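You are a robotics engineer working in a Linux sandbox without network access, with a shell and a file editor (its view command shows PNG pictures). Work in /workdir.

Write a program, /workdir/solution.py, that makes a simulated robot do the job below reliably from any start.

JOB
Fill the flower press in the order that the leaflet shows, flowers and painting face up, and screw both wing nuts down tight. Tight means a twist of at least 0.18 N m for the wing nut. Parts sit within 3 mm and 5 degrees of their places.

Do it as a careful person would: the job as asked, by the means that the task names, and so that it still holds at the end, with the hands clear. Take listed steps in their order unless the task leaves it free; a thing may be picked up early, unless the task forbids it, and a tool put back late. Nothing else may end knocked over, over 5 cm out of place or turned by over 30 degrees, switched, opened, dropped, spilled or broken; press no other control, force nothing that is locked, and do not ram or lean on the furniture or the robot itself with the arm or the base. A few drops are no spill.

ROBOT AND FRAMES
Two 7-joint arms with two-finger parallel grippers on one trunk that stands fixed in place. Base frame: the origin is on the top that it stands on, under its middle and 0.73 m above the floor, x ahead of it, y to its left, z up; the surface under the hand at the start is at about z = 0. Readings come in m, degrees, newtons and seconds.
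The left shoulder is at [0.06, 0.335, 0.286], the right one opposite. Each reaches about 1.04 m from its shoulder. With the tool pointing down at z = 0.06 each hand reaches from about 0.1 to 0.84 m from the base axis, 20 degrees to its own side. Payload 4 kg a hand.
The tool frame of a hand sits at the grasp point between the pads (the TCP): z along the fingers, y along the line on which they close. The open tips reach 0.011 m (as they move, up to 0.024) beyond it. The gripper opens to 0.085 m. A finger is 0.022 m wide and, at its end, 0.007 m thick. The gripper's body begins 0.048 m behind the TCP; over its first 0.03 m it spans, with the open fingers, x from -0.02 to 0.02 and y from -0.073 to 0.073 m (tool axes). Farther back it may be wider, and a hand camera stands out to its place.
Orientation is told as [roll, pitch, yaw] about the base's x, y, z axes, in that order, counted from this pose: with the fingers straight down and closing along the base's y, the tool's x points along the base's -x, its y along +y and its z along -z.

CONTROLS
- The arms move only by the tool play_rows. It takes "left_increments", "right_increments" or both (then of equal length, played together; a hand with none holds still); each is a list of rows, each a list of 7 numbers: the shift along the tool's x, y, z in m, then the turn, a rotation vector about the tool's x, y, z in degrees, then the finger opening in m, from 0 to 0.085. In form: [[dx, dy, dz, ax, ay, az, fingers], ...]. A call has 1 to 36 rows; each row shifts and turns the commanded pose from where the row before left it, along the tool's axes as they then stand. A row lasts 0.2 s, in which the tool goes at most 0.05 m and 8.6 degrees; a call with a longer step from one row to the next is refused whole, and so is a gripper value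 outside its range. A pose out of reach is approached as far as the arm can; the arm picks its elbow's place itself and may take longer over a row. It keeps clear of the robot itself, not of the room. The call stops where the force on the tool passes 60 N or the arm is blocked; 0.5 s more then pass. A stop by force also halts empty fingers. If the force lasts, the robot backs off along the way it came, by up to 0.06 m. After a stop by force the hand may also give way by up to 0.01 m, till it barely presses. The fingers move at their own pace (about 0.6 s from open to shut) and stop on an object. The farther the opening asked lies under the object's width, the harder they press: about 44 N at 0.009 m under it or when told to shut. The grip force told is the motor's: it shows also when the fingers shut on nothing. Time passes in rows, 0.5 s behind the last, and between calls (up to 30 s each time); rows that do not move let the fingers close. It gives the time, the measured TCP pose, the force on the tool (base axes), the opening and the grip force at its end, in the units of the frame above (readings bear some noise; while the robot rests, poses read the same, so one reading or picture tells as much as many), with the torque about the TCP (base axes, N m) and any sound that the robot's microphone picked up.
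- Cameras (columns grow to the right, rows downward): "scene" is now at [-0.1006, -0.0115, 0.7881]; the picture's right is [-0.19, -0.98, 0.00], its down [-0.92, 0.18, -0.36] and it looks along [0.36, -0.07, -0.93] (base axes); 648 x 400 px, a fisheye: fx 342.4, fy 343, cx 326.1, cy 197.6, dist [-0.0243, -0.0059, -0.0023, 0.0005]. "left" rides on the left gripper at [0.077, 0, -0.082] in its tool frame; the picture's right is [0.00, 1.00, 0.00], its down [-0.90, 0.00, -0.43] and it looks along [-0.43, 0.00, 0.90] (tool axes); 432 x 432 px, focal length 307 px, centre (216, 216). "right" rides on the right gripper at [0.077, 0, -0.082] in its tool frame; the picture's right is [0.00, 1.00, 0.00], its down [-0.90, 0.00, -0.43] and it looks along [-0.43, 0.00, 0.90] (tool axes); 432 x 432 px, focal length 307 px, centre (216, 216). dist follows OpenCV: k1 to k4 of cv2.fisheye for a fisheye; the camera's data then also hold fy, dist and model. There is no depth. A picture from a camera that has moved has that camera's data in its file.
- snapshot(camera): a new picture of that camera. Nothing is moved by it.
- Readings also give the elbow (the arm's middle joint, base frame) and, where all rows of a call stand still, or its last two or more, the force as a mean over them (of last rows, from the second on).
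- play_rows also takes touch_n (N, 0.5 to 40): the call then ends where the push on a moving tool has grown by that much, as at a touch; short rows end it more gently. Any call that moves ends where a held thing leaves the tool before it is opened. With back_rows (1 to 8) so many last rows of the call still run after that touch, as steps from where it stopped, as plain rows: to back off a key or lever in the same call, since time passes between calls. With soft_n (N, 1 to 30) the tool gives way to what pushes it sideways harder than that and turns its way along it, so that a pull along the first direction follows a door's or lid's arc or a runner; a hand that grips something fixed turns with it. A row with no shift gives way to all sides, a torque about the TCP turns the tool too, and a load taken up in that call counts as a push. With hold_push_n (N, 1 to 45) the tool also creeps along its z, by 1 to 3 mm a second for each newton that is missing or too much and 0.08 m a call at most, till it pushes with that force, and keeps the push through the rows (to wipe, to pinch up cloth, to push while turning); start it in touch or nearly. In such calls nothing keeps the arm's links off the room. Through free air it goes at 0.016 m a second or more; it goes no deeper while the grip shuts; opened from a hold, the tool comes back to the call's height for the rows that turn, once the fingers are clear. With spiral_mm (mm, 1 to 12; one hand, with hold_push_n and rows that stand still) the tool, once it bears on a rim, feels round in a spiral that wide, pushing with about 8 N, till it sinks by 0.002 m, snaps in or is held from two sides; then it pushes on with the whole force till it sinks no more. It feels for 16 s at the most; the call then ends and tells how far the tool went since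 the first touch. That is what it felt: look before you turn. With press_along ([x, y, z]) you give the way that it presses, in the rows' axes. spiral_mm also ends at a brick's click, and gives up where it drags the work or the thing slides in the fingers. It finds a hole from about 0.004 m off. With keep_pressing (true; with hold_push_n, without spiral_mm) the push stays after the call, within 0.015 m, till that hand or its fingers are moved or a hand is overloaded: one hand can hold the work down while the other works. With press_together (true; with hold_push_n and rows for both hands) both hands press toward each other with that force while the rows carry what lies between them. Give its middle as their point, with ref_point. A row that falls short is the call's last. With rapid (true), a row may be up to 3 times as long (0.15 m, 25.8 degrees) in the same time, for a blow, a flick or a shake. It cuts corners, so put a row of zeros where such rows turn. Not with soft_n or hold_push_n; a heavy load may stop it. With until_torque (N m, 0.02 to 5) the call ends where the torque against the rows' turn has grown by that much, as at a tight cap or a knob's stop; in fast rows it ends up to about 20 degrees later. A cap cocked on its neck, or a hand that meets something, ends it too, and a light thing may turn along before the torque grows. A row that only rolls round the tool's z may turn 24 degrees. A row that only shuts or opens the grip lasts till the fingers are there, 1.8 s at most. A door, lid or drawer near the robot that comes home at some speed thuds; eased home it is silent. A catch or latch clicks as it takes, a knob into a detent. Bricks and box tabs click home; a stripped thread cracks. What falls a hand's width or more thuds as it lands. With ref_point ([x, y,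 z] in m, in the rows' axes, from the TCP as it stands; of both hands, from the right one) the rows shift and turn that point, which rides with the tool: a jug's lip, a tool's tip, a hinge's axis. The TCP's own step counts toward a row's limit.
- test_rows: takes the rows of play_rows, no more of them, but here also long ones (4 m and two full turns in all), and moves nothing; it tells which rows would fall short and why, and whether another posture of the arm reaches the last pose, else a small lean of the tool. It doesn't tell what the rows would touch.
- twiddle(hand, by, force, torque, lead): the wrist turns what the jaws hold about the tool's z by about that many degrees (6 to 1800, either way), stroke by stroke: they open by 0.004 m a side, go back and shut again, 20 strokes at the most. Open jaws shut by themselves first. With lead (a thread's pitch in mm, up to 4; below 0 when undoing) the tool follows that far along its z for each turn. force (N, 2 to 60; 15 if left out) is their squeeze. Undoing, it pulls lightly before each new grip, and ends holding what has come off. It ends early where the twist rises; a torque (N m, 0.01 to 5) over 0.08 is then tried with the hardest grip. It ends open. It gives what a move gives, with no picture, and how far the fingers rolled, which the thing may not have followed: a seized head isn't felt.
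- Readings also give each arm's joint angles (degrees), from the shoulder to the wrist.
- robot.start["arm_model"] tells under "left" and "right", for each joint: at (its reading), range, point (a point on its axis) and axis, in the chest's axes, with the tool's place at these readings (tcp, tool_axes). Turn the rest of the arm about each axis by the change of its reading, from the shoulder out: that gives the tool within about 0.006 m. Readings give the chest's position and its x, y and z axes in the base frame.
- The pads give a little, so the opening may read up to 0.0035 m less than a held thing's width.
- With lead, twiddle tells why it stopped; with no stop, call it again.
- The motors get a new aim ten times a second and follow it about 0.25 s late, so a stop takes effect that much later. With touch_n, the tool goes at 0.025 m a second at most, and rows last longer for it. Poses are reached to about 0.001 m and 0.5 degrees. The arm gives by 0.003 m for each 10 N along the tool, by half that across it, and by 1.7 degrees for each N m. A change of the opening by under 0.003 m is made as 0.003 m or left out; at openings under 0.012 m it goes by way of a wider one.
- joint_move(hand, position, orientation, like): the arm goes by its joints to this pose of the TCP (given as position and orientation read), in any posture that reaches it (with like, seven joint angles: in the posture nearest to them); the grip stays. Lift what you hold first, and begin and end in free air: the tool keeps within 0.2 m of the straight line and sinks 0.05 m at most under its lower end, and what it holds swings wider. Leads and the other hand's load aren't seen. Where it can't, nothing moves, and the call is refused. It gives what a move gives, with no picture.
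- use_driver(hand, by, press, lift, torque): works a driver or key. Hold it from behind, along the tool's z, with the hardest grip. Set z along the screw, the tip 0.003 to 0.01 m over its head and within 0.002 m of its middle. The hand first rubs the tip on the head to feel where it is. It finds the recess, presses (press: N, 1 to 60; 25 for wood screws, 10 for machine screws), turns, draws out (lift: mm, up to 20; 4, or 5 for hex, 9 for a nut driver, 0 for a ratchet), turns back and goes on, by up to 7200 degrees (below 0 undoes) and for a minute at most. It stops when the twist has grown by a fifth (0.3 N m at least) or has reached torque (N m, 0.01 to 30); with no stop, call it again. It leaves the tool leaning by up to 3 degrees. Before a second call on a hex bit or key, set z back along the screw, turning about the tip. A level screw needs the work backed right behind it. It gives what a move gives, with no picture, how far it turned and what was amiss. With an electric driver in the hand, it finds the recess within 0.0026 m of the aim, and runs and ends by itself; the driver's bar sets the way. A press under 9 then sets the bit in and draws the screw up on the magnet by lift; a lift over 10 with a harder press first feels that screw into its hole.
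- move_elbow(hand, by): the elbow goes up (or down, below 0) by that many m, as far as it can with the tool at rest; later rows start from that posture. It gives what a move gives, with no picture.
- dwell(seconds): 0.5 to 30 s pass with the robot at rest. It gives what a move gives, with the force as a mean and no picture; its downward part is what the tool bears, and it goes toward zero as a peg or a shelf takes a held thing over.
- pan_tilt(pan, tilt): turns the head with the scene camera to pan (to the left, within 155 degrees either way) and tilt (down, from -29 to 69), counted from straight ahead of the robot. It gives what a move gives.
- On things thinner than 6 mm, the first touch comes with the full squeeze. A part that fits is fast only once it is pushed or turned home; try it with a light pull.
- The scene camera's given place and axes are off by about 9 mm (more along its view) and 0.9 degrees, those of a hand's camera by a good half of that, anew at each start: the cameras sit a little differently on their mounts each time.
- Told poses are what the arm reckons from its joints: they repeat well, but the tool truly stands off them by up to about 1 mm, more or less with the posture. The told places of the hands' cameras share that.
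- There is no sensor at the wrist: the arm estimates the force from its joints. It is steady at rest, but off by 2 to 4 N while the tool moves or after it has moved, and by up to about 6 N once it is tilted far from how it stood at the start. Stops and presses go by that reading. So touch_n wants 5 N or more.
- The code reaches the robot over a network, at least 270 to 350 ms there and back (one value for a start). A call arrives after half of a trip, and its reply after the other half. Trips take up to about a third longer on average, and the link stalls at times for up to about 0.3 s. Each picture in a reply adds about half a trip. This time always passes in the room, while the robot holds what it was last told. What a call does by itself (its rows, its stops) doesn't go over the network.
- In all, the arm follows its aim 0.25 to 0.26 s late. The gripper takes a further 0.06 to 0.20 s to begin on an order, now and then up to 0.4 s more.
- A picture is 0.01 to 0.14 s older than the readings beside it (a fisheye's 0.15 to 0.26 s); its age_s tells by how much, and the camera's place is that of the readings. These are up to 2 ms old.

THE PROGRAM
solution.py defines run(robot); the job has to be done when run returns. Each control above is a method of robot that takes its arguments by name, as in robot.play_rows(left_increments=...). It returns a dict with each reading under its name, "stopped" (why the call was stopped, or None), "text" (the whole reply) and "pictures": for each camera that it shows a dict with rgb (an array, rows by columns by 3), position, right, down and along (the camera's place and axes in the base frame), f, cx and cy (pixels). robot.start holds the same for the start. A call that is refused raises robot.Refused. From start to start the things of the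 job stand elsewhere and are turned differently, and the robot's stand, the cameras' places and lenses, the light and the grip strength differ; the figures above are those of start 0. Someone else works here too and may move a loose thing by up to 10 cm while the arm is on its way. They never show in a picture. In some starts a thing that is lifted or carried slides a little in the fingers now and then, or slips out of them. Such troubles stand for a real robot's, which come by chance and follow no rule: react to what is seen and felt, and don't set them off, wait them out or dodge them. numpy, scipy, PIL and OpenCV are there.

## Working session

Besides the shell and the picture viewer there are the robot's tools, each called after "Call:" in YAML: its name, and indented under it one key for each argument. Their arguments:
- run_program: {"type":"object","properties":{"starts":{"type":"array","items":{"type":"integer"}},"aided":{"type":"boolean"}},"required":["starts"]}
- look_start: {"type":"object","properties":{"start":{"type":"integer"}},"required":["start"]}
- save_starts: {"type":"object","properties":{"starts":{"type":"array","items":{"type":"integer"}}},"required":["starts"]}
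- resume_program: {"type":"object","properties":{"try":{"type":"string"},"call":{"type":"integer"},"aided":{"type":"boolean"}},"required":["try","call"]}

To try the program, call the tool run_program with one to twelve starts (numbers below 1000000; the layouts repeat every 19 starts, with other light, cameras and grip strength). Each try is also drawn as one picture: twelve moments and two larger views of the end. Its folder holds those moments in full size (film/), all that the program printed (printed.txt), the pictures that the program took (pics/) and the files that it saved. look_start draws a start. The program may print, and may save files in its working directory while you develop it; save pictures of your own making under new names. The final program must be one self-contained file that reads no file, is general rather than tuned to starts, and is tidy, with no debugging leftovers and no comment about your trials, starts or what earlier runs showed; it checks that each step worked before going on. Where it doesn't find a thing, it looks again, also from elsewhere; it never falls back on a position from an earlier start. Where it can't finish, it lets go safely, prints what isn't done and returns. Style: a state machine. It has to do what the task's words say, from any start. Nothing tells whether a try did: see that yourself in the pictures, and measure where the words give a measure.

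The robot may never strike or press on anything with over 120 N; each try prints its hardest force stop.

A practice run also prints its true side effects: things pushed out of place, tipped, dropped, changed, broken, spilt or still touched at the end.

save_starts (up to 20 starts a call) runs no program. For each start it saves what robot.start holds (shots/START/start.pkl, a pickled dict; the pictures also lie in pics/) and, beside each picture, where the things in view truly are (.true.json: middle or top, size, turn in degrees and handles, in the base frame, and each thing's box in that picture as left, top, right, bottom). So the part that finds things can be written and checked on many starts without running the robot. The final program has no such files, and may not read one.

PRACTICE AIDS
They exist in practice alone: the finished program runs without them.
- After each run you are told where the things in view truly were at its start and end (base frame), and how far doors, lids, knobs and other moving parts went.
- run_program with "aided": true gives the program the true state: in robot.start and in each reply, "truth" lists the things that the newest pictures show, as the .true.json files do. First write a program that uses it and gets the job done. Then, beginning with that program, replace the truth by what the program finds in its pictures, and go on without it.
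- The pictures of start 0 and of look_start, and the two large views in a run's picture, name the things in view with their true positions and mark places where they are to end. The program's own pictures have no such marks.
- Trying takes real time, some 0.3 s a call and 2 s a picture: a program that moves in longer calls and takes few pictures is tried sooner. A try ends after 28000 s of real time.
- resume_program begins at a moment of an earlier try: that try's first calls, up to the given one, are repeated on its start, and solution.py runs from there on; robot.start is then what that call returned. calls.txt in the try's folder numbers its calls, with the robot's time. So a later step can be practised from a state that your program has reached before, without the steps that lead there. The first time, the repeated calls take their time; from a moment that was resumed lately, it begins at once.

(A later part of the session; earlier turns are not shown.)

View /workdir/v/m.png

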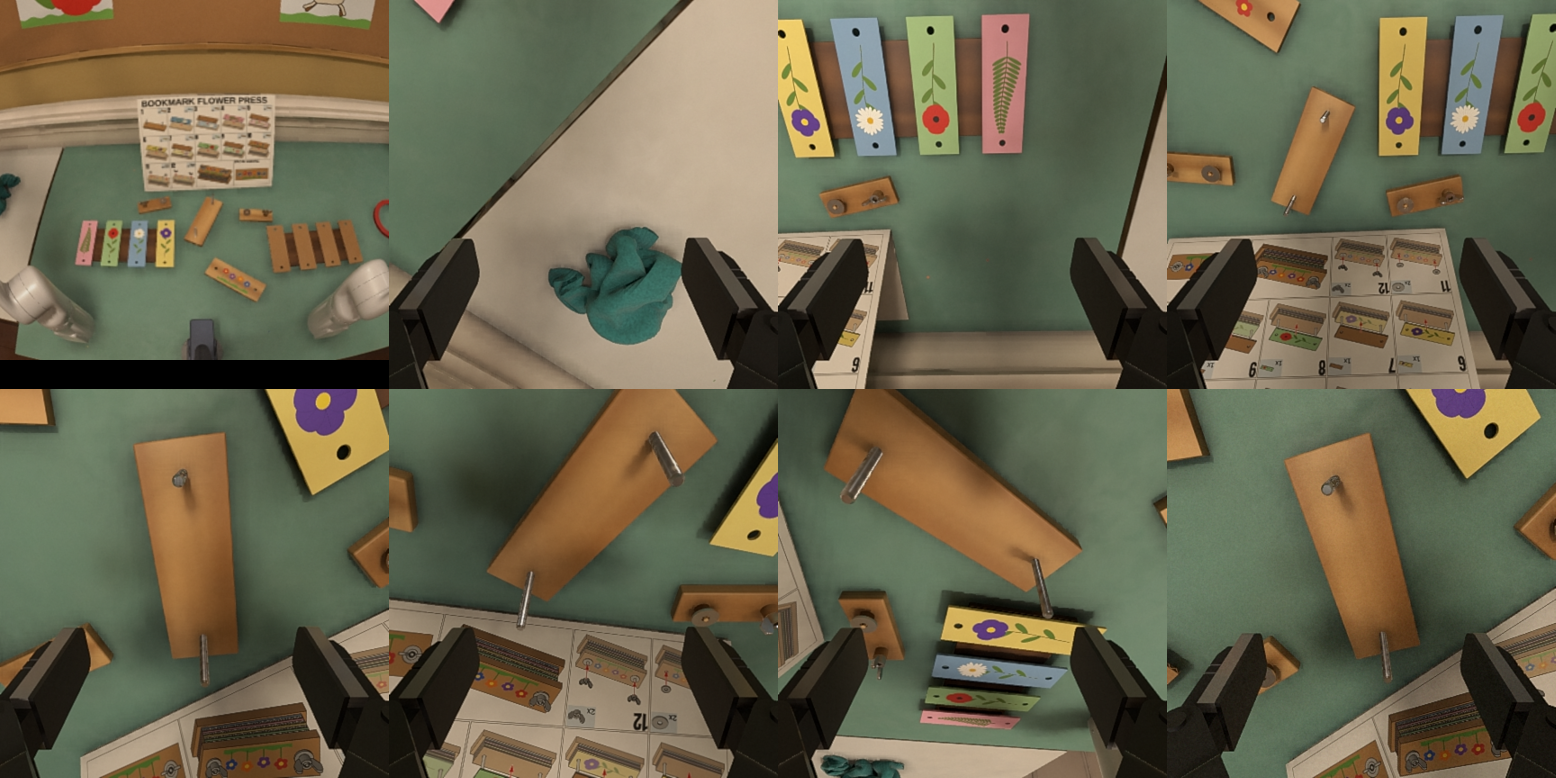

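```bash
cd /workdir && ls -la && cat build.sh && cat src/a_head.py
```

```text
total 148
drwxr-xr-x  9 agent agent  4096 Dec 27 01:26 .
drwxr-xr-x 22 root  root   4096 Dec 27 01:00 ..
drwxr-xr-x  2 agent agent  4096 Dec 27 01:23 __pycache__
-rw-r--r--  1 agent agent  2267 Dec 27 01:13 ba0.py
-rwxr-xr-x  1 agent agent   129 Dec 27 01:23 build.sh
-rw-r--r--  1 agent agent  1007 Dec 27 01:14 cal0.pkl
-rw-r--r--  1 agent agent  1701 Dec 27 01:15 col0.py
-rw-r--r--  1 agent agent   975 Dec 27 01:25 dv.py
-rw-r--r--  1 agent agent  2020 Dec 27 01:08 explib.py
-rw-r--r--  1 agent agent  1536 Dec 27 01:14 geo0.py
-rw-r--r--  1 agent agent  1240 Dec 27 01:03 lf.py
-rw-r--r--  1 agent agent   748 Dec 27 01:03 lf2.py
-rw-r--r--  1 agent agent   606 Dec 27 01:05 mont.py
-rw-r--r--  1 agent agent   685 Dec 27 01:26 mounts.pkl
drwxr-xr-x  2 agent agent  4096 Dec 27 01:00 pics
drwxr-xr-x  8 agent agent  4096 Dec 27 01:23 runs
drwxr-xr-x 21 agent agent  4096 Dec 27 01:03 shots
-rw-r--r--  1 agent agent 33203 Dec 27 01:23 solution.py
drwxr-xr-x  2 agent agent  4096 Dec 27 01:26 src
drwxr-xr-x  3 agent agent  4096 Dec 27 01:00 start0
-rw-r--r--  1 agent agent  1139 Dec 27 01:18 t1.py
-rw-r--r--  1 agent agent   800 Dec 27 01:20 t2.py
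-rw-r--r--  1 agent agent  2481 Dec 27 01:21 t3.py
-rw-r--r--  1 agent agent  1685 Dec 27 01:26 t4.py
-rw-r--r--  1 agent agent  2579 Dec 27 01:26 t5.py
-rw-r--r--  1 agent agent   701 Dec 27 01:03 tt.py
drwxr-xr-x  2 agent agent  4096 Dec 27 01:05 v
-rw-r--r--  1 agent agent  2704 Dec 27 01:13 vis0.py
-rw-r--r--  1 agent agent  2095 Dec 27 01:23 x1.py
#!/bin/bash
# usage: build.sh [tail files]
cd /workdir; cat src/[a-z]_*.py "$@" > solution.py; python3 -m py_compile solution.py
"""Fill the flower press in the leaflet's order and screw both wing nuts tight.

Parts are found by colour and size, then measured by fitting their outlines to the
hand cameras' pictures. Poses are 4x4 matrices in the base frame; lengths are in m.
A flat part's frame lies in the middle of its top face, x along it, z up.
"""
import itertools
from dataclasses import dataclass

import cv2
import numpy as np
from scipy.optimize import least_squares
from scipy.spatial.transform import Rotation


# ---------------------------------------------------------------- the kit

@dataclass(frozen=True)
class Kind:
    name: str
    size: tuple             # length, width, thickness
    tint: tuple             # log(red/green), log(blue/green), each less the table's
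    wooden: bool = False    # rounded edges, measured by their silhouette
    painted: bool = False   # has a face that must be up, and a head end


WOOD = (0.50, -0.30)
BLOTTER = (0.150, 0.050, 0.003)
DAISY = Kind("daisy blotter", BLOTTER, (0.04, 0.25), painted=True)
FERN = Kind("fern blotter", BLOTTER, (0.50, 0.13), painted=True)
PANSY = Kind("pansy blotter", BLOTTER, (0.31, -0.38), painted=True)
POPPY = Kind("poppy blotter", BLOTTER, (0.06, -0.18), painted=True)
PAD = Kind("corrugated pad", (0.150, 0.050, 0.004), WOOD)
TOP = Kind("top board", (0.164, 0.056, 0.011), WOOD, wooden=True, painted=True)
BASE = Kind("press base", (0.164, 0.056, 0.012), WOOD, wooden=True)
BLOCK = Kind("peg block", (0.104, 0.040, 0.012), WOOD, wooden=True)
BLOTTERS = (DAISY, FERN, PANSY, POPPY)

REST_HEIGHT = 0.016         # the sheets lie this high on their drying rests
EDGE_ROUNDING = 0.001
HOLE_X, HOLE_RADIUS = 0.062, 0.0042
BOLT_RADIUS, BOLT_CHAMFER, BOLT_LENGTH = 0.0032, 0.001, 0.051
PEG_X, PEG_HEIGHT = 0.030, 0.009


# ---------------------------------------------------------------- poses

UP = np.array([0.0, 0.0, 1.0])


def pose(rotation=np.eye(3), position=(0, 0, 0)):
    matrix = np.eye(4)
    matrix[:3, :3], matrix[:3, 3] = rotation, position
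    return matrix


def shift(x=0.0, y=0.0, z=0.0):
    return pose(position=(x, y, z))


def turn(yaw=0.0, pitch=0.0, roll=0.0):
    return pose(Rotation.from_euler("xyz", [roll, pitch, yaw], degrees=True).as_matrix())


def nudged(frame, step):
    """The frame after a small shift and rotation vector (radians) in its own axes."""
    return frame @ pose(cv2.Rodrigues(np.array(step[3:6], float))[0], step[:3])


def step_between(start, end):
    relative = inverse(start) @ end
    return np.r_[relative[:3, 3], Rotation.from_matrix(relative[:3, :3]).as_rotvec()]


def inverse(frame):
    return pose(frame[:3, :3].T, -frame[:3, :3].T @ frame[:3, 3])


def apply(frame, points):
    return np.asarray(points, float) @ frame[:3, :3].T + frame[:3, 3]


def unit(vectors):
    return vectors / (np.linalg.norm(vectors, axis=-1, keepdims=True) + 1e-12)


def heading(frame):
    return np.degrees(np.arctan2(frame[1, 0], frame[0, 0]))


def slope(frame):
    return np.degrees(np.arccos(min(1.0, abs(frame[2, 2]))))


def levelled(frame):
    return shift(*frame[:3, 3]) @ turn(heading(frame))


def apart(first, second):
    """Level distance between two frames."""
    return np.linalg.norm(first[:2, 3] - second[:2, 3])


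def grid(xs, ys, z=0.0):
    x, y = np.meshgrid(xs, ys)
    return np.dstack([x, y, np.full_like(x, z, dtype=float)])


@dataclass
class Box:
    frame: np.ndarray
    low: tuple
    high: tuple

    def corners(self):
        return apply(self.frame, list(itertools.product(*zip(self.low, self.high))))

    def hides(self, points, eye):
        to_box = inverse(self.frame)
        start = apply(to_box, points)
        way = apply(to_box, eye) - start + 1e-12
        first, second = (self.low - start) / way, (self.high - start) / way
        enter, leave = np.minimum(first, second).max(-1), np.maximum(first, second).min(-1)
        return (enter < leave) & (leave > 0) & (enter < 1)


def slab(frame, size, margin=0.0):
    """The box that a flat part fills, with a margin round its sides."""
    x, y = size[0] / 2 + margin, size[1] / 2 + margin
    return Box(frame, (-x, -y, -size[2]), (x, y, 0.0))


# ---------------------------------------------------------------- the gripper

TOOL_DOWN = pose(np.diag([-1.0, 1.0, -1.0]))
CAMERA_IN_TOOL = pose(Rotation.from_euler("ZXY", [90, -25.48, 0], degrees=True).as_matrix(),
                      (0.077, 0.0, -0.0815))
FINGER_HALF_WIDTH = 0.011
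WIDE_OPEN = 0.085


def tip_reach(opening):
    """How far the fingertips stand beyond the TCP."""
    return np.interp(opening, [0.0, 0.015, 0.03, 0.04, 0.05, 0.06, 0.072, 0.085],
                     [0.0239, 0.0242, 0.0235, 0.0225, 0.0211, 0.0188, 0.0155, 0.0109])


def finger_boxes(tool, opening):
    """Generous boxes round the pads, the finger links and the gripper's body."""
    tip, inner = tip_reach(opening), opening / 2
    boxes = [Box(tool, (-0.022, -0.075, -0.09), (0.022, 0.075, -0.046))]
    for side in (tool, tool @ turn(180)):
        boxes += [Box(side, (-0.0125, inner - 0.0008, -0.05), (0.0125, inner + 0.010, tip + 0.001)),
                  Box(side, (-0.015, inner, -0.05), (0.015, inner + 0.019, tip - 0.014)),
                  Box(side, (-0.021, inner - 0.003, -0.06), (0.021, inner + 0.04, tip - 0.038))]
    return boxes
```

```bash
cd /workdir && cat src/b_vision.py
```

```text
# ---------------------------------------------------------------- pictures

def log_colour(rgb):
    logs = np.log(np.maximum(rgb, 0) + 4.0)
    green = logs[..., 1]
    return np.stack([logs[..., 0] - green, logs[..., 2] - green, green], -1)


class View:
    """A picture, the camera that took it and what is known to stand in its way."""

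    def __init__(self, picture, mount=np.zeros(7), opening=None, table=None):
        self.image = np.asarray(picture["rgb"], np.float32)
        axes = np.stack([picture["right"], picture["down"], picture["along"]], 1)
        self.told = pose(Rotation.from_matrix(axes).as_matrix(), picture["position"])
        self.told_focal = np.array([picture["f"], picture.get("fy", picture["f"])])
        self.centre = np.array([picture["cx"], picture["cy"]])
        self.fisheye = picture.get("dist")
        self.remount(mount)
        self.tool = self.told @ inverse(CAMERA_IN_TOOL)
        self.blinds = [] if opening is None else finger_boxes(self.tool, opening)
        self.table = self.table_colour() if table is None else table

    def remount(self, mount):
        """Corrects the told camera: shift, rotation vector and change of focal length."""
        self.camera = nudged(self.told, mount)
        self.eye = self.camera[:3, 3]
        self.focal = self.told_focal * (1 + mount[6])

    def table_colour(self):
        colours = log_colour(self.image[::3, ::3]).reshape(-1, 3)
        green = (colours[:, 0] < -0.06) & (colours[:, 1] < 0.05) & (colours[:, 2] > 4.0)
        return np.median(colours[green] if green.any() else colours, 0)

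    def project(self, points):
        local = (points - self.eye) @ self.camera[:3, :3]
        across, depth = local[..., :2], np.maximum(local[..., 2:], 1e-4)
        if self.fisheye is None:
            return self.centre + self.focal * across / depth
        angle = np.arctan2(np.linalg.norm(across, axis=-1, keepdims=True), depth)
        angle = angle * (1 + sum(k * angle ** (2 * i + 2) for i, k in enumerate(self.fisheye)))
        return self.centre + self.focal * angle * unit(across)

    def sample(self, pixels):
        flat = np.clip(pixels, -9, 9999).astype(np.float32).reshape(pixels.shape[0], -1, 2)
        colours = cv2.remap(self.image, flat, None, cv2.INTER_CUBIC, borderMode=cv2.BORDER_REPLICATE)
        return colours.reshape(*pixels.shape[:-1], 3)

    def colours(self, points):
        """Tint and log brightness at these points, against the table's."""
        return log_colour(self.sample(self.project(points))) - self.table

    def sees(self, points, blinds=(), border=3):
        pixels = self.project(points)
        limit = np.array(self.image.shape[1::-1]) - 1 - border
        seen = ((pixels > border) & (pixels < limit)).all(-1)
        for box in (*self.blinds, *blinds):
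            seen[seen] = ~box.hides(points[seen], self.eye)
        return seen


def likeness(colours, tint, spread=0.11):
    """1 where the colours have this tint, falling to 0 away from it."""
    off = (colours[..., :2] - tint) / [spread, 1.3 * spread]
    return 1 / (1 + (off ** 2).sum(-1) ** 3)


# ---------------------------------------------------------------- outlines

FACE_EDGE, WOOD_EDGE, METAL_EDGE = range(3)


@dataclass
class Outline:
    """Points on a part's edges, in its frame. The points of one edge share a label."""
    point: np.ndarray
    tangent: np.ndarray
    outward: np.ndarray
    style: np.ndarray
    label: np.ndarray

    @staticmethod
    def of(point, tangent, outward, style, label):
        spread = lambda value: np.broadcast_to(np.asarray(value, float), point.shape)
        return Outline(point, spread(tangent), spread(outward),
                       np.full(len(point), style), np.full(len(point), label, "U8"))

    @staticmethod
    def join(outlines):
        return Outline(*map(np.concatenate, zip(*(vars(each).values() for each in outlines))))

    def only(self, chosen):
        return Outline(*(values[chosen] for values in vars(self).values()))


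def sign_of(number):
    return "-" if number < 0 else "+"


def line_edge(start, end, spacing, outward, style, label, eye=None, radius=0.0):
    """A straight edge; with a radius, the silhouette of a rod round it."""
    start, end = np.asarray(start, float), np.asarray(end, float)
    points = np.linspace(start, end, max(2, int(np.linalg.norm(end - start) / spacing) + 1))
    if radius:
        normal = unit(np.cross(end - start, eye - start))
        outward = normal * np.sign(normal @ outward)
        points = points + radius * outward
    return Outline.of(points, unit(end - start), outward, style, label)


def circle_edge(centre, radius, style, label, hole=False, angles=np.arange(0, 360, 15)):
    angles = np.radians(angles)
    radial = np.stack([np.cos(angles), np.sin(angles), 0 * angles], 1)
    return Outline.of(centre + radius * radial, np.cross(UP, radial), -radial if hole else radial,
                      style, label)


def slab_outline(kind, eye):
    """The rim of a sheet's face, or the silhouette of a board."""
    half, rounding = np.array([*kind.size[:2], 0]) / 2, EDGE_ROUNDING * kind.wooden
    edges = []
    for axis, sign in itertools.product((0, 1), (-1, 1)):
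        outward, along = sign * np.eye(3)[axis], np.eye(3)[1 - axis]
        middle = outward * (half[axis] - rounding) - UP * rounding
        if kind.wooden and eye @ outward > half[axis]:
            middle[2] = rounding - kind.size[2]
        reach = along * (half[1 - axis] - 0.004)
        edges.append(line_edge(middle - reach, middle + reach, 0.003, outward,
                               WOOD_EDGE if kind.wooden else FACE_EDGE,
                               ("end", "side")[axis] + sign_of(sign), eye, rounding))
    return edges


def bolt_outline(x, bottom, eye):
    """The silhouette of the bolt at x on the base, from the height bottom up."""
    label, shoulder = "bolt" + sign_of(x), BOLT_LENGTH - BOLT_CHAMFER
    away = np.array([x - eye[0], -eye[1], 0.0])
    edges = [line_edge((x, 0, bottom), (x, 0, shoulder - 0.0005), 0.0015, side * np.cross(UP, away),
                       METAL_EDGE, label, eye, BOLT_RADIUS) for side in (-1, 1)]
    angles = np.arange(-75, 76, 15)
    steep = np.linalg.norm(away) * np.cos(np.radians(angles)) < eye[2] - BOLT_LENGTH
    angles = angles + np.degrees(np.arctan2(away[1], away[0]))
    return edges + [
        circle_edge((x, 0, shoulder), BOLT_RADIUS, METAL_EDGE, label, angles=angles[steep]),
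        circle_edge((x, 0, BOLT_LENGTH), BOLT_RADIUS - BOLT_CHAMFER, METAL_EDGE, label,
                    angles=angles[~steep])]


def bolt_boxes(base):
    reach = BOLT_RADIUS + 0.0008
    return [Box(base, (x - reach, -reach, 0), (x + reach, reach, BOLT_LENGTH + 0.0008))
            for x in (-HOLE_X, HOLE_X)]


def part_model(kind, stack=0.0):
    """Gives the edges of a part that an eye (in the part's frame) can see.

    For the base, stack is the height of what already lies on it.
    """
    def model(eye):
        outline = Outline.join(slab_outline(kind, eye))
        if kind is BASE:
            blinds = bolt_boxes(np.eye(4))
            if stack:
                blinds.append(slab(shift(z=stack), (*PAD.size[:2], stack), 0.0015))
            outline = outline.only(~np.any([box.hides(outline.point, eye) for box in blinds], 0))
            return Outline.join([outline, *bolt_outline(-HOLE_X, stack + 0.004, eye),
                                 *bolt_outline(HOLE_X, stack + 0.004, eye)])
        if kind is BLOCK:
            pegs = [Box(shift(x), (-0.018, -0.018, 0.006), (0.018, 0.018, 0.028))
                    for x in (-PEG_X, PEG_X)]
            return outline.only(~np.any([box.hides(outline.point, eye) for box in pegs], 0))
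        return Outline.join([outline] + [
            circle_edge((x, 0, 0), HOLE_RADIUS, FACE_EDGE, "hole" + sign_of(x), hole=True)
            for x in (-HOLE_X, HOLE_X)])
    return model


# ---------------------------------------------------------------- fitting outlines

@dataclass
class Match:
    """Where the points of an outline were found in a view."""
    view: View
    outline: Outline
    pixel: np.ndarray
    normal: np.ndarray
    found: np.ndarray

    def misses(self, frame):
        """Pixels between each projected point and the edge found for it."""
        projected = self.view.project(apply(frame, self.outline.point))
        return ((projected - self.pixel) * self.normal).sum(1)


def match_edges(view, model, frame, reach, blinds=()):
    """Searches across each visible edge point, reach pixels to either side."""
    outline = model(apply(inverse(frame), view.eye))
    outline = outline.only(view.sees(apply(frame, outline.point), blinds, border=4))
    if not len(outline.point):
        return None
    pixel = view.project(apply(frame, outline.point))
    along = unit(view.project(apply(frame, outline.point + 1e-4 * outline.tangent)) - pixel)
    normal = along[:, ::-1] * [1, -1]
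    outward = view.project(apply(frame, outline.point + 1e-4 * outline.outward)) - pixel
    normal *= np.sign((outward * normal).sum(1, keepdims=True))

    offsets = np.arange(-reach - 1, reach + 1.01, 0.5)
    profile = view.sample(pixel[:, None, None] + offsets[:, None, None] * normal[:, None, None]
                          + np.array([[-0.8], [0.0], [0.8]]) * along[:, None, None]).mean(2)
    change = np.linalg.norm(profile[:, 2:] - profile[:, :-2], axis=2)
    redness = 250 * (profile[..., 0] - profile[..., 1]) / (profile[..., 0] + profile[..., 1] + 30)
    wooden = outline.style == WOOD_EDGE
    change[wooden] = (redness[:, :-2] - redness[:, 2:])[wooden]

    middle = change[:, 1:-1]
    peaks = ((middle >= change[:, :-2]) & (middle > change[:, 2:])
             & (middle > np.maximum(4.0, 0.4 * middle.max(1, keepdims=True))))
    best = (peaks * middle * np.exp(-0.5 * (offsets[2:-2] / reach) ** 2)).argmax(1)
    if reach < 4:
        # Of edges close together, a face ends at the innermost and metal at the outermost.
        best = np.where(outline.style == FACE_EDGE, peaks.argmax(1), best)
        best = np.where(outline.style == METAL_EDGE,
                        peaks.shape[1] - 1 - peaks[:, ::-1].argmax(1), best)
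    before, at, after = (change[np.arange(len(best)), best + i] for i in range(3))
    offset = offsets[best + 2] + np.clip(
        0.25 * (before - after) / np.minimum(before - 2 * at + after, -1e-6), -0.5, 0.5)
    return Match(view, outline, pixel + offset[:, None] * normal, normal, peaks.any(1))


@dataclass
class Fit:
    frame: np.ndarray
    matches: list

    def hits(self, match):
        return match.found & (abs(match.misses(self.frame)) < 0.9)

    def support(self, label=""):
        """How many points of these edges are in view, and the share of them that was found."""
        hits = [hit for match in self.matches
                for hit in self.hits(match)[np.char.startswith(match.outline.label, label)]]
        return len(hits), (np.mean(hits) if hits else 0.0)

    def shows(self, label, points=8, share=0.5):
        count, found = self.support(label)
        return count >= points and found >= share


def play(across, height, tilt, yaw):
    """How far a pose may be off its guess: m across and in height, degrees of tilt and yaw."""
    return np.r_[across, across, height, np.radians([tilt, tilt, yaw])]


def fit_outline(views, model, guess, slack, reaches=(9, 6, 3.5, 2.5, 2), blinds=(), start=None):
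    """The pose near guess at which the model's edges lie on those of the pictures."""
    frame, matches = guess if start is None else start, []
    for reach in reaches:
        matches = [match for view in views
                   if (match := match_edges(view, model, frame, reach, blinds))]
        if not matches:
            break
        found = np.concatenate([match.found for match in matches])
        misses = lambda at: np.concatenate([match.misses(at) for match in matches])[found]
        slopes = np.stack([misses(nudged(frame, 1e-5 * axis)) - misses(frame)
                           for axis in np.eye(6)], 1) / 1e-5
        scale = 0.25 * reach
        for _ in range(4):
            miss = misses(frame)
            weighted = slopes.T / (1 + (miss / scale) ** 2) / (2 * scale) ** 2
            pull = weighted @ miss + step_between(guess, frame) / slack ** 2
            frame = nudged(frame, -np.linalg.solve(weighted @ slopes + np.diag(slack ** -2.0), pull))
    return Fit(frame, matches)


# ---------------------------------------------------------------- finding parts

WORK_AREA = ((0.02, 0.62), (-0.82, 0.92))


def candidates(view, tints, size, height, blinds=(), count=6):
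    """Level poses at which a patch of these tints and this size stands out, best first."""
    cell = 0.0025
    points = grid(*(np.arange(*span, cell) for span in WORK_AREA), height)
    seen = view.sees(points, blinds)
    colours = view.colours(points)
    member = np.max([likeness(colours, tint) for tint in tints], 0) * seen
    if member.sum() * cell ** 2 < 0.3 * size[0] * size[1]:
        return []
    layers = np.dstack([member, member * np.exp(colours[..., 2]), seen]).astype(np.float32)
    rows, columns = np.nonzero(cv2.blur(member, (7, 7)) > 0.4)
    if not len(rows):
        return []
    middle = np.array([columns.min() + columns.max(), rows.min() + rows.max()]) / 2
    side = int(np.hypot(np.ptp(columns), np.ptp(rows))) + 30
    inner = tuple(2 * int(round(length / cell / 2 - 0.7)) + 1 for length in size[:2])
    outer = (inner[0] + 6, inner[1] + 6)
    found = []
    for yaw in range(0, 180, 5):
        axes = turn(yaw)[:2, :2]
        to_grid = np.c_[axes, middle - axes @ [side / 2, side / 2]]
        turned = cv2.warpAffine(layers, to_grid, (side, side),
                                flags=cv2.INTER_LINEAR | cv2.WARP_INVERSE_MAP)
        inside, whole = (cv2.boxFilter(turned, -1, window, normalize=False,
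                                       borderType=cv2.BORDER_CONSTANT) for window in (inner, outer))
        ring = whole - inside
        in_view = inside[..., 2] + 1e-3
        contrast = 1 - (ring[..., 1] / (ring[..., 2] + 1e-3)) / (inside[..., 1] / in_view + 1e-3)
        score = (inside[..., 0] / in_view * contrast * np.sqrt(np.abs(in_view) / np.prod(inner))
                 * (whole[..., 2] > 0.6 * np.prod(outer)))
        for row, column in np.argwhere((score > 0.25) & (score == cv2.dilate(score, np.ones((15, 15))))):
            x, y = points[0, 0, :2] + cell * (to_grid @ [column, row, 1])
            found.append((score[row, column], x, y, yaw))
    best = []
    for _, x, y, yaw in sorted(found, reverse=True):
        if all(np.hypot(x - other[0, 3], y - other[1, 3]) > 0.03 for other in best):
            best.append(shift(x, y, height) @ turn(yaw))
    return best[:count]


def face_share(view, frame, tint, xs, ys, blinds=()):
    """The share of a patch of the face that has this tint; nan where it is out of view."""
    points = apply(frame, grid(np.linspace(*xs, 24), np.linspace(*ys, 12)))
    seen = view.sees(points, blinds)
    return likeness(view.colours(points), tint, 0.15)[seen].mean() if seen.mean() > 0.4 else np.nan


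def is_part(kind, fit, blinds=()):
    """Whether a fit shows this kind of part, by its edges and its colour."""
    if not fit.matches:
        return False
    view, (length, width, _) = fit.matches[0].view, kind.size
    edges = (fit.shows("", 50, 0.6) and fit.shows("side", 25, 0.55) and fit.shows("end", 6))
    if kind is BASE:
        edges = edges and fit.shows("bolt", 10, 0.4)
    elif kind is BLOCK:
        edges = edges and all(fit.shows(label, 3) for label in ("end+", "end-"))
    else:
        edges = edges and (fit.shows("hole+") or fit.shows("hole-"))
    return edges and face_share(view, fit.frame, kind.tint, (-0.45 * length, 0.45 * length),
                                (-0.42 * width, 0.42 * width), blinds) > 0.45


def head_first(kind, view, frame):
    """The frame with x towards the flower's head or the painting's blue flower.

    None where the painting doesn't show.
    """
    xs, ys = ((-0.035, 0.035), (-0.0215, -0.0185)) if kind is TOP else ((0.040, 0.050), (-0.004, 0.004))
    ways = (frame, frame @ turn(180))
    painted = [1 - face_share(view, way, kind.tint, xs, ys) for way in ways]
    if not abs(painted[0] - painted[1]) > 0.12:
        return None
    return ways[int(np.argmax(painted))]


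def lying_heights(kind):
    """Heights at which the face of a loose part is to be looked for."""
    return [kind.size[2] + floor for floor in ((0.0,) if kind.wooden else (REST_HEIGHT, 0.0))]


def measure_part(view, kind, guess, blinds=()):
    """The fit of a loose part that lies near guess, or None."""
    for slack in (play(0.01, 0.004, 0.3, 5), play(0.015, 0.015, 10, 6)):
        fit = fit_outline([view], part_model(kind), guess, slack, blinds=blinds)
        if is_part(kind, fit, blinds) and fit.shows("", share=0.75):
            return fit
    return fit if is_part(kind, fit, blinds) else None


def spot_parts(view, kind, blinds=()):
    """Fits of all loose parts of this kind in the view."""
    fits = []
    for height in lying_heights(kind):
        for guess in candidates(view, [kind.tint], kind.size, height, blinds, count=8):
            if any(apart(guess, fit.frame) < 0.03 for fit in fits):
                continue
            fit = measure_part(view, kind, guess, blinds)
            if fit and all(apart(fit.frame, other.frame) > 0.03 for other in fits):
                fits.append(fit)
    return fits
```

```bash
cd /workdir && cat src/c_calib.py src/d_arm.py x1.py dv.py mont.py tt.py
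```

```text
# ---------------------------------------------------------------- calibrating a hand camera

MOUNT_SLACK = np.r_[[0.005] * 3, np.radians([0.8] * 3), 0.003]


def adjust_mount(mount, frames, sightings):
    """The camera mount at which all sightings of some level sheets agree.

    A sighting is (index into frames, Match, which of its points count).
    Gives the mount, the sheets' frames and the median miss in pixels.
    """
    def placed(values):
        return [nudged(frame, [x, y, z, 0, 0, yaw])
                for frame, (x, y, z, yaw) in zip(frames, values[7:].reshape(-1, 4))]

    def misses(values):
        sheets, parts = placed(values), []
        for index, match, counted in sightings:
            match.view.remount(values[:7])
            parts.append(match.misses(sheets[index])[counted])
        return np.concatenate(parts)

    slack = np.r_[MOUNT_SLACK, np.tile([0.02, 0.02, 0.0002, 0.1], len(frames))]
    values = np.r_[mount, np.zeros(4 * len(frames))]
    for scale in (4.0, 1.0, 0.35):
        def residuals(values):
            miss = misses(values) / scale
            return np.r_[0.3 * np.sign(miss) * np.sqrt(np.log1p(miss ** 2)), values / slack]
        values = least_squares(residuals, values, x_scale=slack, max_nfev=10).x
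    return values[:7], placed(values), np.median(np.abs(misses(values)))


# ---------------------------------------------------------------- the arms

SHOULDER = np.array([0.06, 0.335, 0.286])
WRIST_TO_TCP = 0.3095
NEAREST, FARTHEST = 0.257, 0.712    # of the wrist from the shoulder
MOST_ROWS = 36
TOUCH = 6.0                         # N


class Trouble(Exception):
    """A step didn't work out; the state machine decides how to go on."""


class Slipped(Trouble):
    """The part has left the fingers."""


def tool_at(x, y, z, yaw, pitch=0.0, roll=0.0):
    return shift(x, y, z) @ turn(yaw, pitch, roll) @ TOOL_DOWN


def raised(frame, by):
    return shift(z=by) @ frame


def at_height(frame, height):
    return raised(frame, height - frame[2, 3])


class Arm:
    """One arm with its gripper and camera. It keeps track of the commanded pose, aim."""

    def __init__(self, robot, name):
        self.robot, self.name, self.side = robot, name, 1 if name == "left" else -1
        self.shoulder = SHOULDER * [1, self.side, 1]
        self.reply = robot.start
        self.aim = self.measured()
        self.opening = WIDE_OPEN
        self.holding = False
        self.mount = np.zeros(7)
        self.table = None
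        self.parked = False

    def reading(self, name):
        return self.reply[f"{self.name}_{name}"]

    def measured(self):
        return tool_at(*self.reading("position"), *self.reading("orientation")[::-1])

    def look(self):
        picture = self.robot.snapshot(camera=self.name)["pictures"][self.name]
        return View(picture, self.mount, self.reading("grip_width"), self.table)

    # -- reach

    def wrist(self, tool):
        return tool[:3, 3] - WRIST_TO_TCP * tool[:3, 2] - self.shoulder

    def bearing(self, tool):
        x, y, _ = self.wrist(tool)
        return np.degrees(np.arctan2(y, x))

    def twist(self, tool):
        """The tool's yaw against the arm's bearing, within the span of the last joint."""
        return (self.side * (heading(tool @ TOOL_DOWN) - self.bearing(tool)) + 48) % 360 - 48

    def twisted(self, x, y, z, twist, pitch=0.0):
        """The tool pose at this place that has about this twist."""
        bearing = self.bearing(tool_at(x, y, z, 0))
        return tool_at(x, y, z, bearing + self.side * twist, pitch)

    def strain(self, tool):
        """0 for an easy pose, more towards the joints' limits, infinite beyond them."""
        stretch, twist = np.linalg.norm(self.wrist(tool)), self.twist(tool)
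        if not (NEAREST < stretch < FARTHEST and -32 < twist < 296):
            return np.inf
        return (max(0, NEAREST + 0.025 - stretch, stretch - FARTHEST + 0.06) / 0.025
                + max(0, 10 - twist, twist - 275) / 25)

    def coordinates(self, tool):
        roll, pitch, _ = Rotation.from_matrix((tool @ TOOL_DOWN)[:3, :3]).as_euler("xyz", degrees=True)
        return np.r_[tool[:3, 3], self.bearing(tool) + self.side * self.twist(tool), pitch, roll]

    def clear_of_shoulder(self, tool):
        wrist = self.wrist(tool)
        lack = np.sqrt(max(0, (NEAREST - 0.002) ** 2 - wrist[2] ** 2)) - np.linalg.norm(wrist[:2])
        return shift(*unit(wrist[:2]) * max(0, lack)) @ tool

    def path(self, goals, pace, start=None):
        """Tool poses through the goals, one for each row, pace m apart at most."""
        poses = [self.aim if start is None else start]
        for goal in goals:
            first, last = self.coordinates(poses[-1]), self.coordinates(goal)
            if np.linalg.norm(step_between(poses[-1], goal)[3:]) < np.radians(12):
                last[3] = first[3] + (last[3] - first[3] + 180) % 360 - 180
            change = last - first
            count = int(max(np.linalg.norm(change[:3]) / pace, np.abs(change[3:]).sum() / 8.2)) + 1
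            poses += [self.clear_of_shoulder(tool_at(*(first + change * i / count)))
                      for i in range(1, count)] + [goal]
        return poses

    def rows(self, poses):
        steps = [step_between(start, end) for start, end in zip(poses, poses[1:])]
        return [[*step[:3].tolist(), *np.degrees(step[3:]).tolist(), self.opening] for step in steps]

    def reaches(self, goals):
        """Asks the robot whether the arm gets through these poses from where it is."""
        rows = self.rows(self.path(goals, 0.03))
        poses = self.path(goals, 0.03)
        poses = poses[:-1:len(rows) // (MOST_ROWS - 1) + 1] + poses[-1:]
        reply = self.robot.test_rows(**{f"{self.name}_increments": self.rows(poses)})
        return "fall short" not in reply["text"]

    # -- moving

    def play(self, poses, **options):
        """Plays the rows through these poses. Gives why the arm stopped early, or None."""
        self.parked = False
        for first in range(0, len(poses) - 1, MOST_ROWS):
            part = poses[first:first + MOST_ROWS + 1]
            self.reply = self.robot.play_rows(**{f"{self.name}_increments": self.rows(part)}, **options)
            self.aim, stopped = part[-1], self.reply["stopped"]
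            if stopped or not self.is_at(self.aim):
                self.aim = self.measured()
            if self.holding and not self.grips():
                self.holding = False
                raise Slipped("the part has slipped out of the fingers")
            if stopped:
                return stopped
        return None

    def is_at(self, tool):
        off = step_between(tool, self.measured())
        return np.linalg.norm(off[:3]) < 0.0025 and np.linalg.norm(off[3:]) < np.radians(1.3)

    def go(self, *goals, pace=0.035):
        """Moves through free air and comes to rest at the last goal."""
        for ahead in (goals, goals[-1:]):
            stopped = self.play(self.path(ahead, pace) + [goals[-1]] * 2)
            if stopped:
                raise Trouble(stopped)
            if self.is_at(goals[-1]):
                return
        raise Trouble(f"the {self.name} arm doesn't reach its goal")

    def travel(self, goal, height):
        """Rises to this height, crosses over and sinks to the goal."""
        height = max(height, goal[2, 3])
        way = [at_height(self.aim, height)] if self.aim[2, 3] < height - 0.005 else []
        if goal[2, 3] < height - 0.005:
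            way.append(at_height(goal, height))
        self.go(*way, goal)

    def feel(self, goal, force=TOUCH):
        """Moves slowly towards the goal; tells whether something was touched on the way."""
        return self.play(self.path([goal], 0.005) + [goal], touch_n=force) is not None

    def set_fingers(self, opening):
        self.holding = self.holding and opening <= self.opening
        self.opening = float(np.clip(opening, 0, WIDE_OPEN))
        self.play([self.aim] * 3)

    def grips(self):
        return (self.reading("finger_force") > 4
                and self.reading("grip_width") > self.opening + 0.0007)

    def park(self):
        if not self.parked:
            self.travel(self.twisted(0.33, 0.62 * self.side, 0.26, 40), 0.14)
            self.parked = True

import pickle
LOG=[]
def run(robot):
    T=robot.start['truth']
    L,R=Arm(robot,'left'),Arm(robot,'right')
    def snap(a,tag):
        p=robot.snapshot(camera=a.name)['pictures'][a.name]; LOG.append((tag,a.name,p,a.reading('grip_width')))
    def tr(n): return [shift(*t['centre'][:2],t['foot_top_z'][1])@turn(t['yaw']) for t in T if n in t['name']]
    try:
      R.park(); L.park()
      robot.pan_tilt(pan=0,tilt=52); LOG.append(('scene','scene',robot.snapshot(camera='scene')['pictures']['scene'],None))
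      for a,n in ((L,'blotter'),(R,'pad')):
        for y in (.55,.3,.05):
            a.go(a.twisted(.36,y*a.side,.28,0+abs(a.bearing(tool_at(.36,y*a.side,.28,0)))*(y<.35)+10*(y>.35),0)); snap(a,'survey')
        c=np.mean([f[:2,3] for f in tr(n)],0); d=c-a.shoulder[:2]; c=a.shoulder[:2]+unit(d)*max(np.linalg.norm(d),.23)
        for z,tw,pt in ((.19,15,0),(.19,85,0),(.19,155,0),(.19,225,0),(.15,120,0),(.12,15,20)):
            g=a.twisted(*c,z,tw,pt); a.go(g); snap(a,'cal')
        b=tr('base')[0]
        if a.strain(a.twisted(*b[:2,3],.11,100))<1:
          for tw in (15,85,155,225):
            a.go(a.twisted(*b[:2,3],.12,tw,0)); snap(a,'base')
          for tw in (60,150):
            g=a.twisted(*b[:2,3],.12,tw,-20)
            if a.strain(g)<1: a.go(g); snap(a,'base')
          a.go(a.twisted(*b[:2,3],.12,60)); a.set_fingers(0)
          for nm,x in (('top',0),('bolt',HOLE_X)):
            g=at_height(b@shift(x)@TOOL_DOWN,.12); g=min((g,g@turn(180)),key=a.strain); 
            if a.strain(g)>2: continue
            a.go(g); a.go(at_height(g,.05 if x==0 else .1)); a.feel(at_height(g,.02)); print(nm,a.reading('position')[2]-.0237); a.go(g)
          a.set_fingers(.085)
        for nm in ('top board','wing nut'):
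          for b in tr(nm):
            if a.strain(a.twisted(*b[:2,3],.11,100))<1 and b[1,3]*a.side>-.1 and b[0,3]<.46:
              a.go(a.twisted(*b[:2,3],.13,15,0))
              for tw in (15,85,155):
                a.go(a.twisted(*b[:2,3],.10,tw,0)); snap(a,nm)
        a.park()
    finally:
      pickle.dump((T,LOG),open('log.pkl','wb'))
import numpy as np,cv2,pickle,glob
exec(''.join(open(f).read() for f in sorted(glob.glob('/workdir/src/[a-z]_*.py'))))
from mont import mont
np.set_printoptions(precision=3,suppress=True,linewidth=200)
def draw(view,fits,k=2,boxes=False):
    im=cv2.resize(view.image,None,fx=k,fy=k,interpolation=cv2.INTER_CUBIC).clip(0,255).astype(np.uint8)
    if boxes:
        for b in view.blinds[1:]:
            c=b.corners(); 
            cv2.polylines(im,[cv2.convexHull(((view.project(c)+.5)*k).clip(-3000,3000).astype(np.int32))],True,(0,255,255),1)
    for f in fits:
        for m in f.matches:
            if m.view is not view: continue
            for p,h in zip(view.project(apply(f.frame,m.outline.point)),f.hits(m)):
                u,v=((p+.5)*k).astype(int); im[max(v-1,0):v+1,max(u-1,0):u+1]=(0,255,0) if h else (255,0,0)
    return im
def desc(f): return '%s yaw %.1f slope %.1f sup %.2f'%(np.round(f.frame[:3,3]*1e3,1),heading(f.frame),slope(f.frame),f.support()[1])
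import sys,pickle,numpy as np,cv2
def mont(ims,labels=None,cols=3,scale=1,out='v/m.png'):
    ims=[cv2.resize(np.ascontiguousarray(i),None,fx=scale,fy=scale,interpolation=cv2.INTER_CUBIC) for i in ims]
    H=max(i.shape[0] for i in ims);W=max(i.shape[1] for i in ims)
    rows=(len(ims)+cols-1)//cols
    M=np.zeros((H*rows,W*cols,3),np.uint8)
    for k,i in enumerate(ims):
        if i.ndim==2: i=np.dstack([i]*3)
        y,x=(k//cols)*H,(k%cols)*W
        M[y:y+i.shape[0],x:x+i.shape[1]]=i
        if labels: cv2.putText(M,str(labels[k]),(x+4,y+14),0,.5,(255,255,0),1)
    cv2.imwrite(out,M[...,::-1])
import json,pickle,numpy as np
def truth(s):
    out=[]
    for c in ['scene','right','left']:
        for t in json.load(open(f'shots/{s}/pics/000_{c}.true.json'))['things']:
            if not any(o['name']==t['name'] and np.allclose(o['centre'],t['centre'],atol=.002) for o in out): out.append(t)
    return out
if __name__=='__main__':
  for s in range(19):
    T=truth(s); d=pickle.load(open(f'shots/{s}/start.pkl','rb'))
    print('---',s,d['left_position'],d['left_orientation'],d['right_position'],d['right_orientation'],d['head pan, tilt'], d['chest position'])
    for nm in sorted(set(t['name'] for t in T)):
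        print('  ',nm,[ (t['centre'][:2],t['yaw']) for t in T if t['name']==nm])
```

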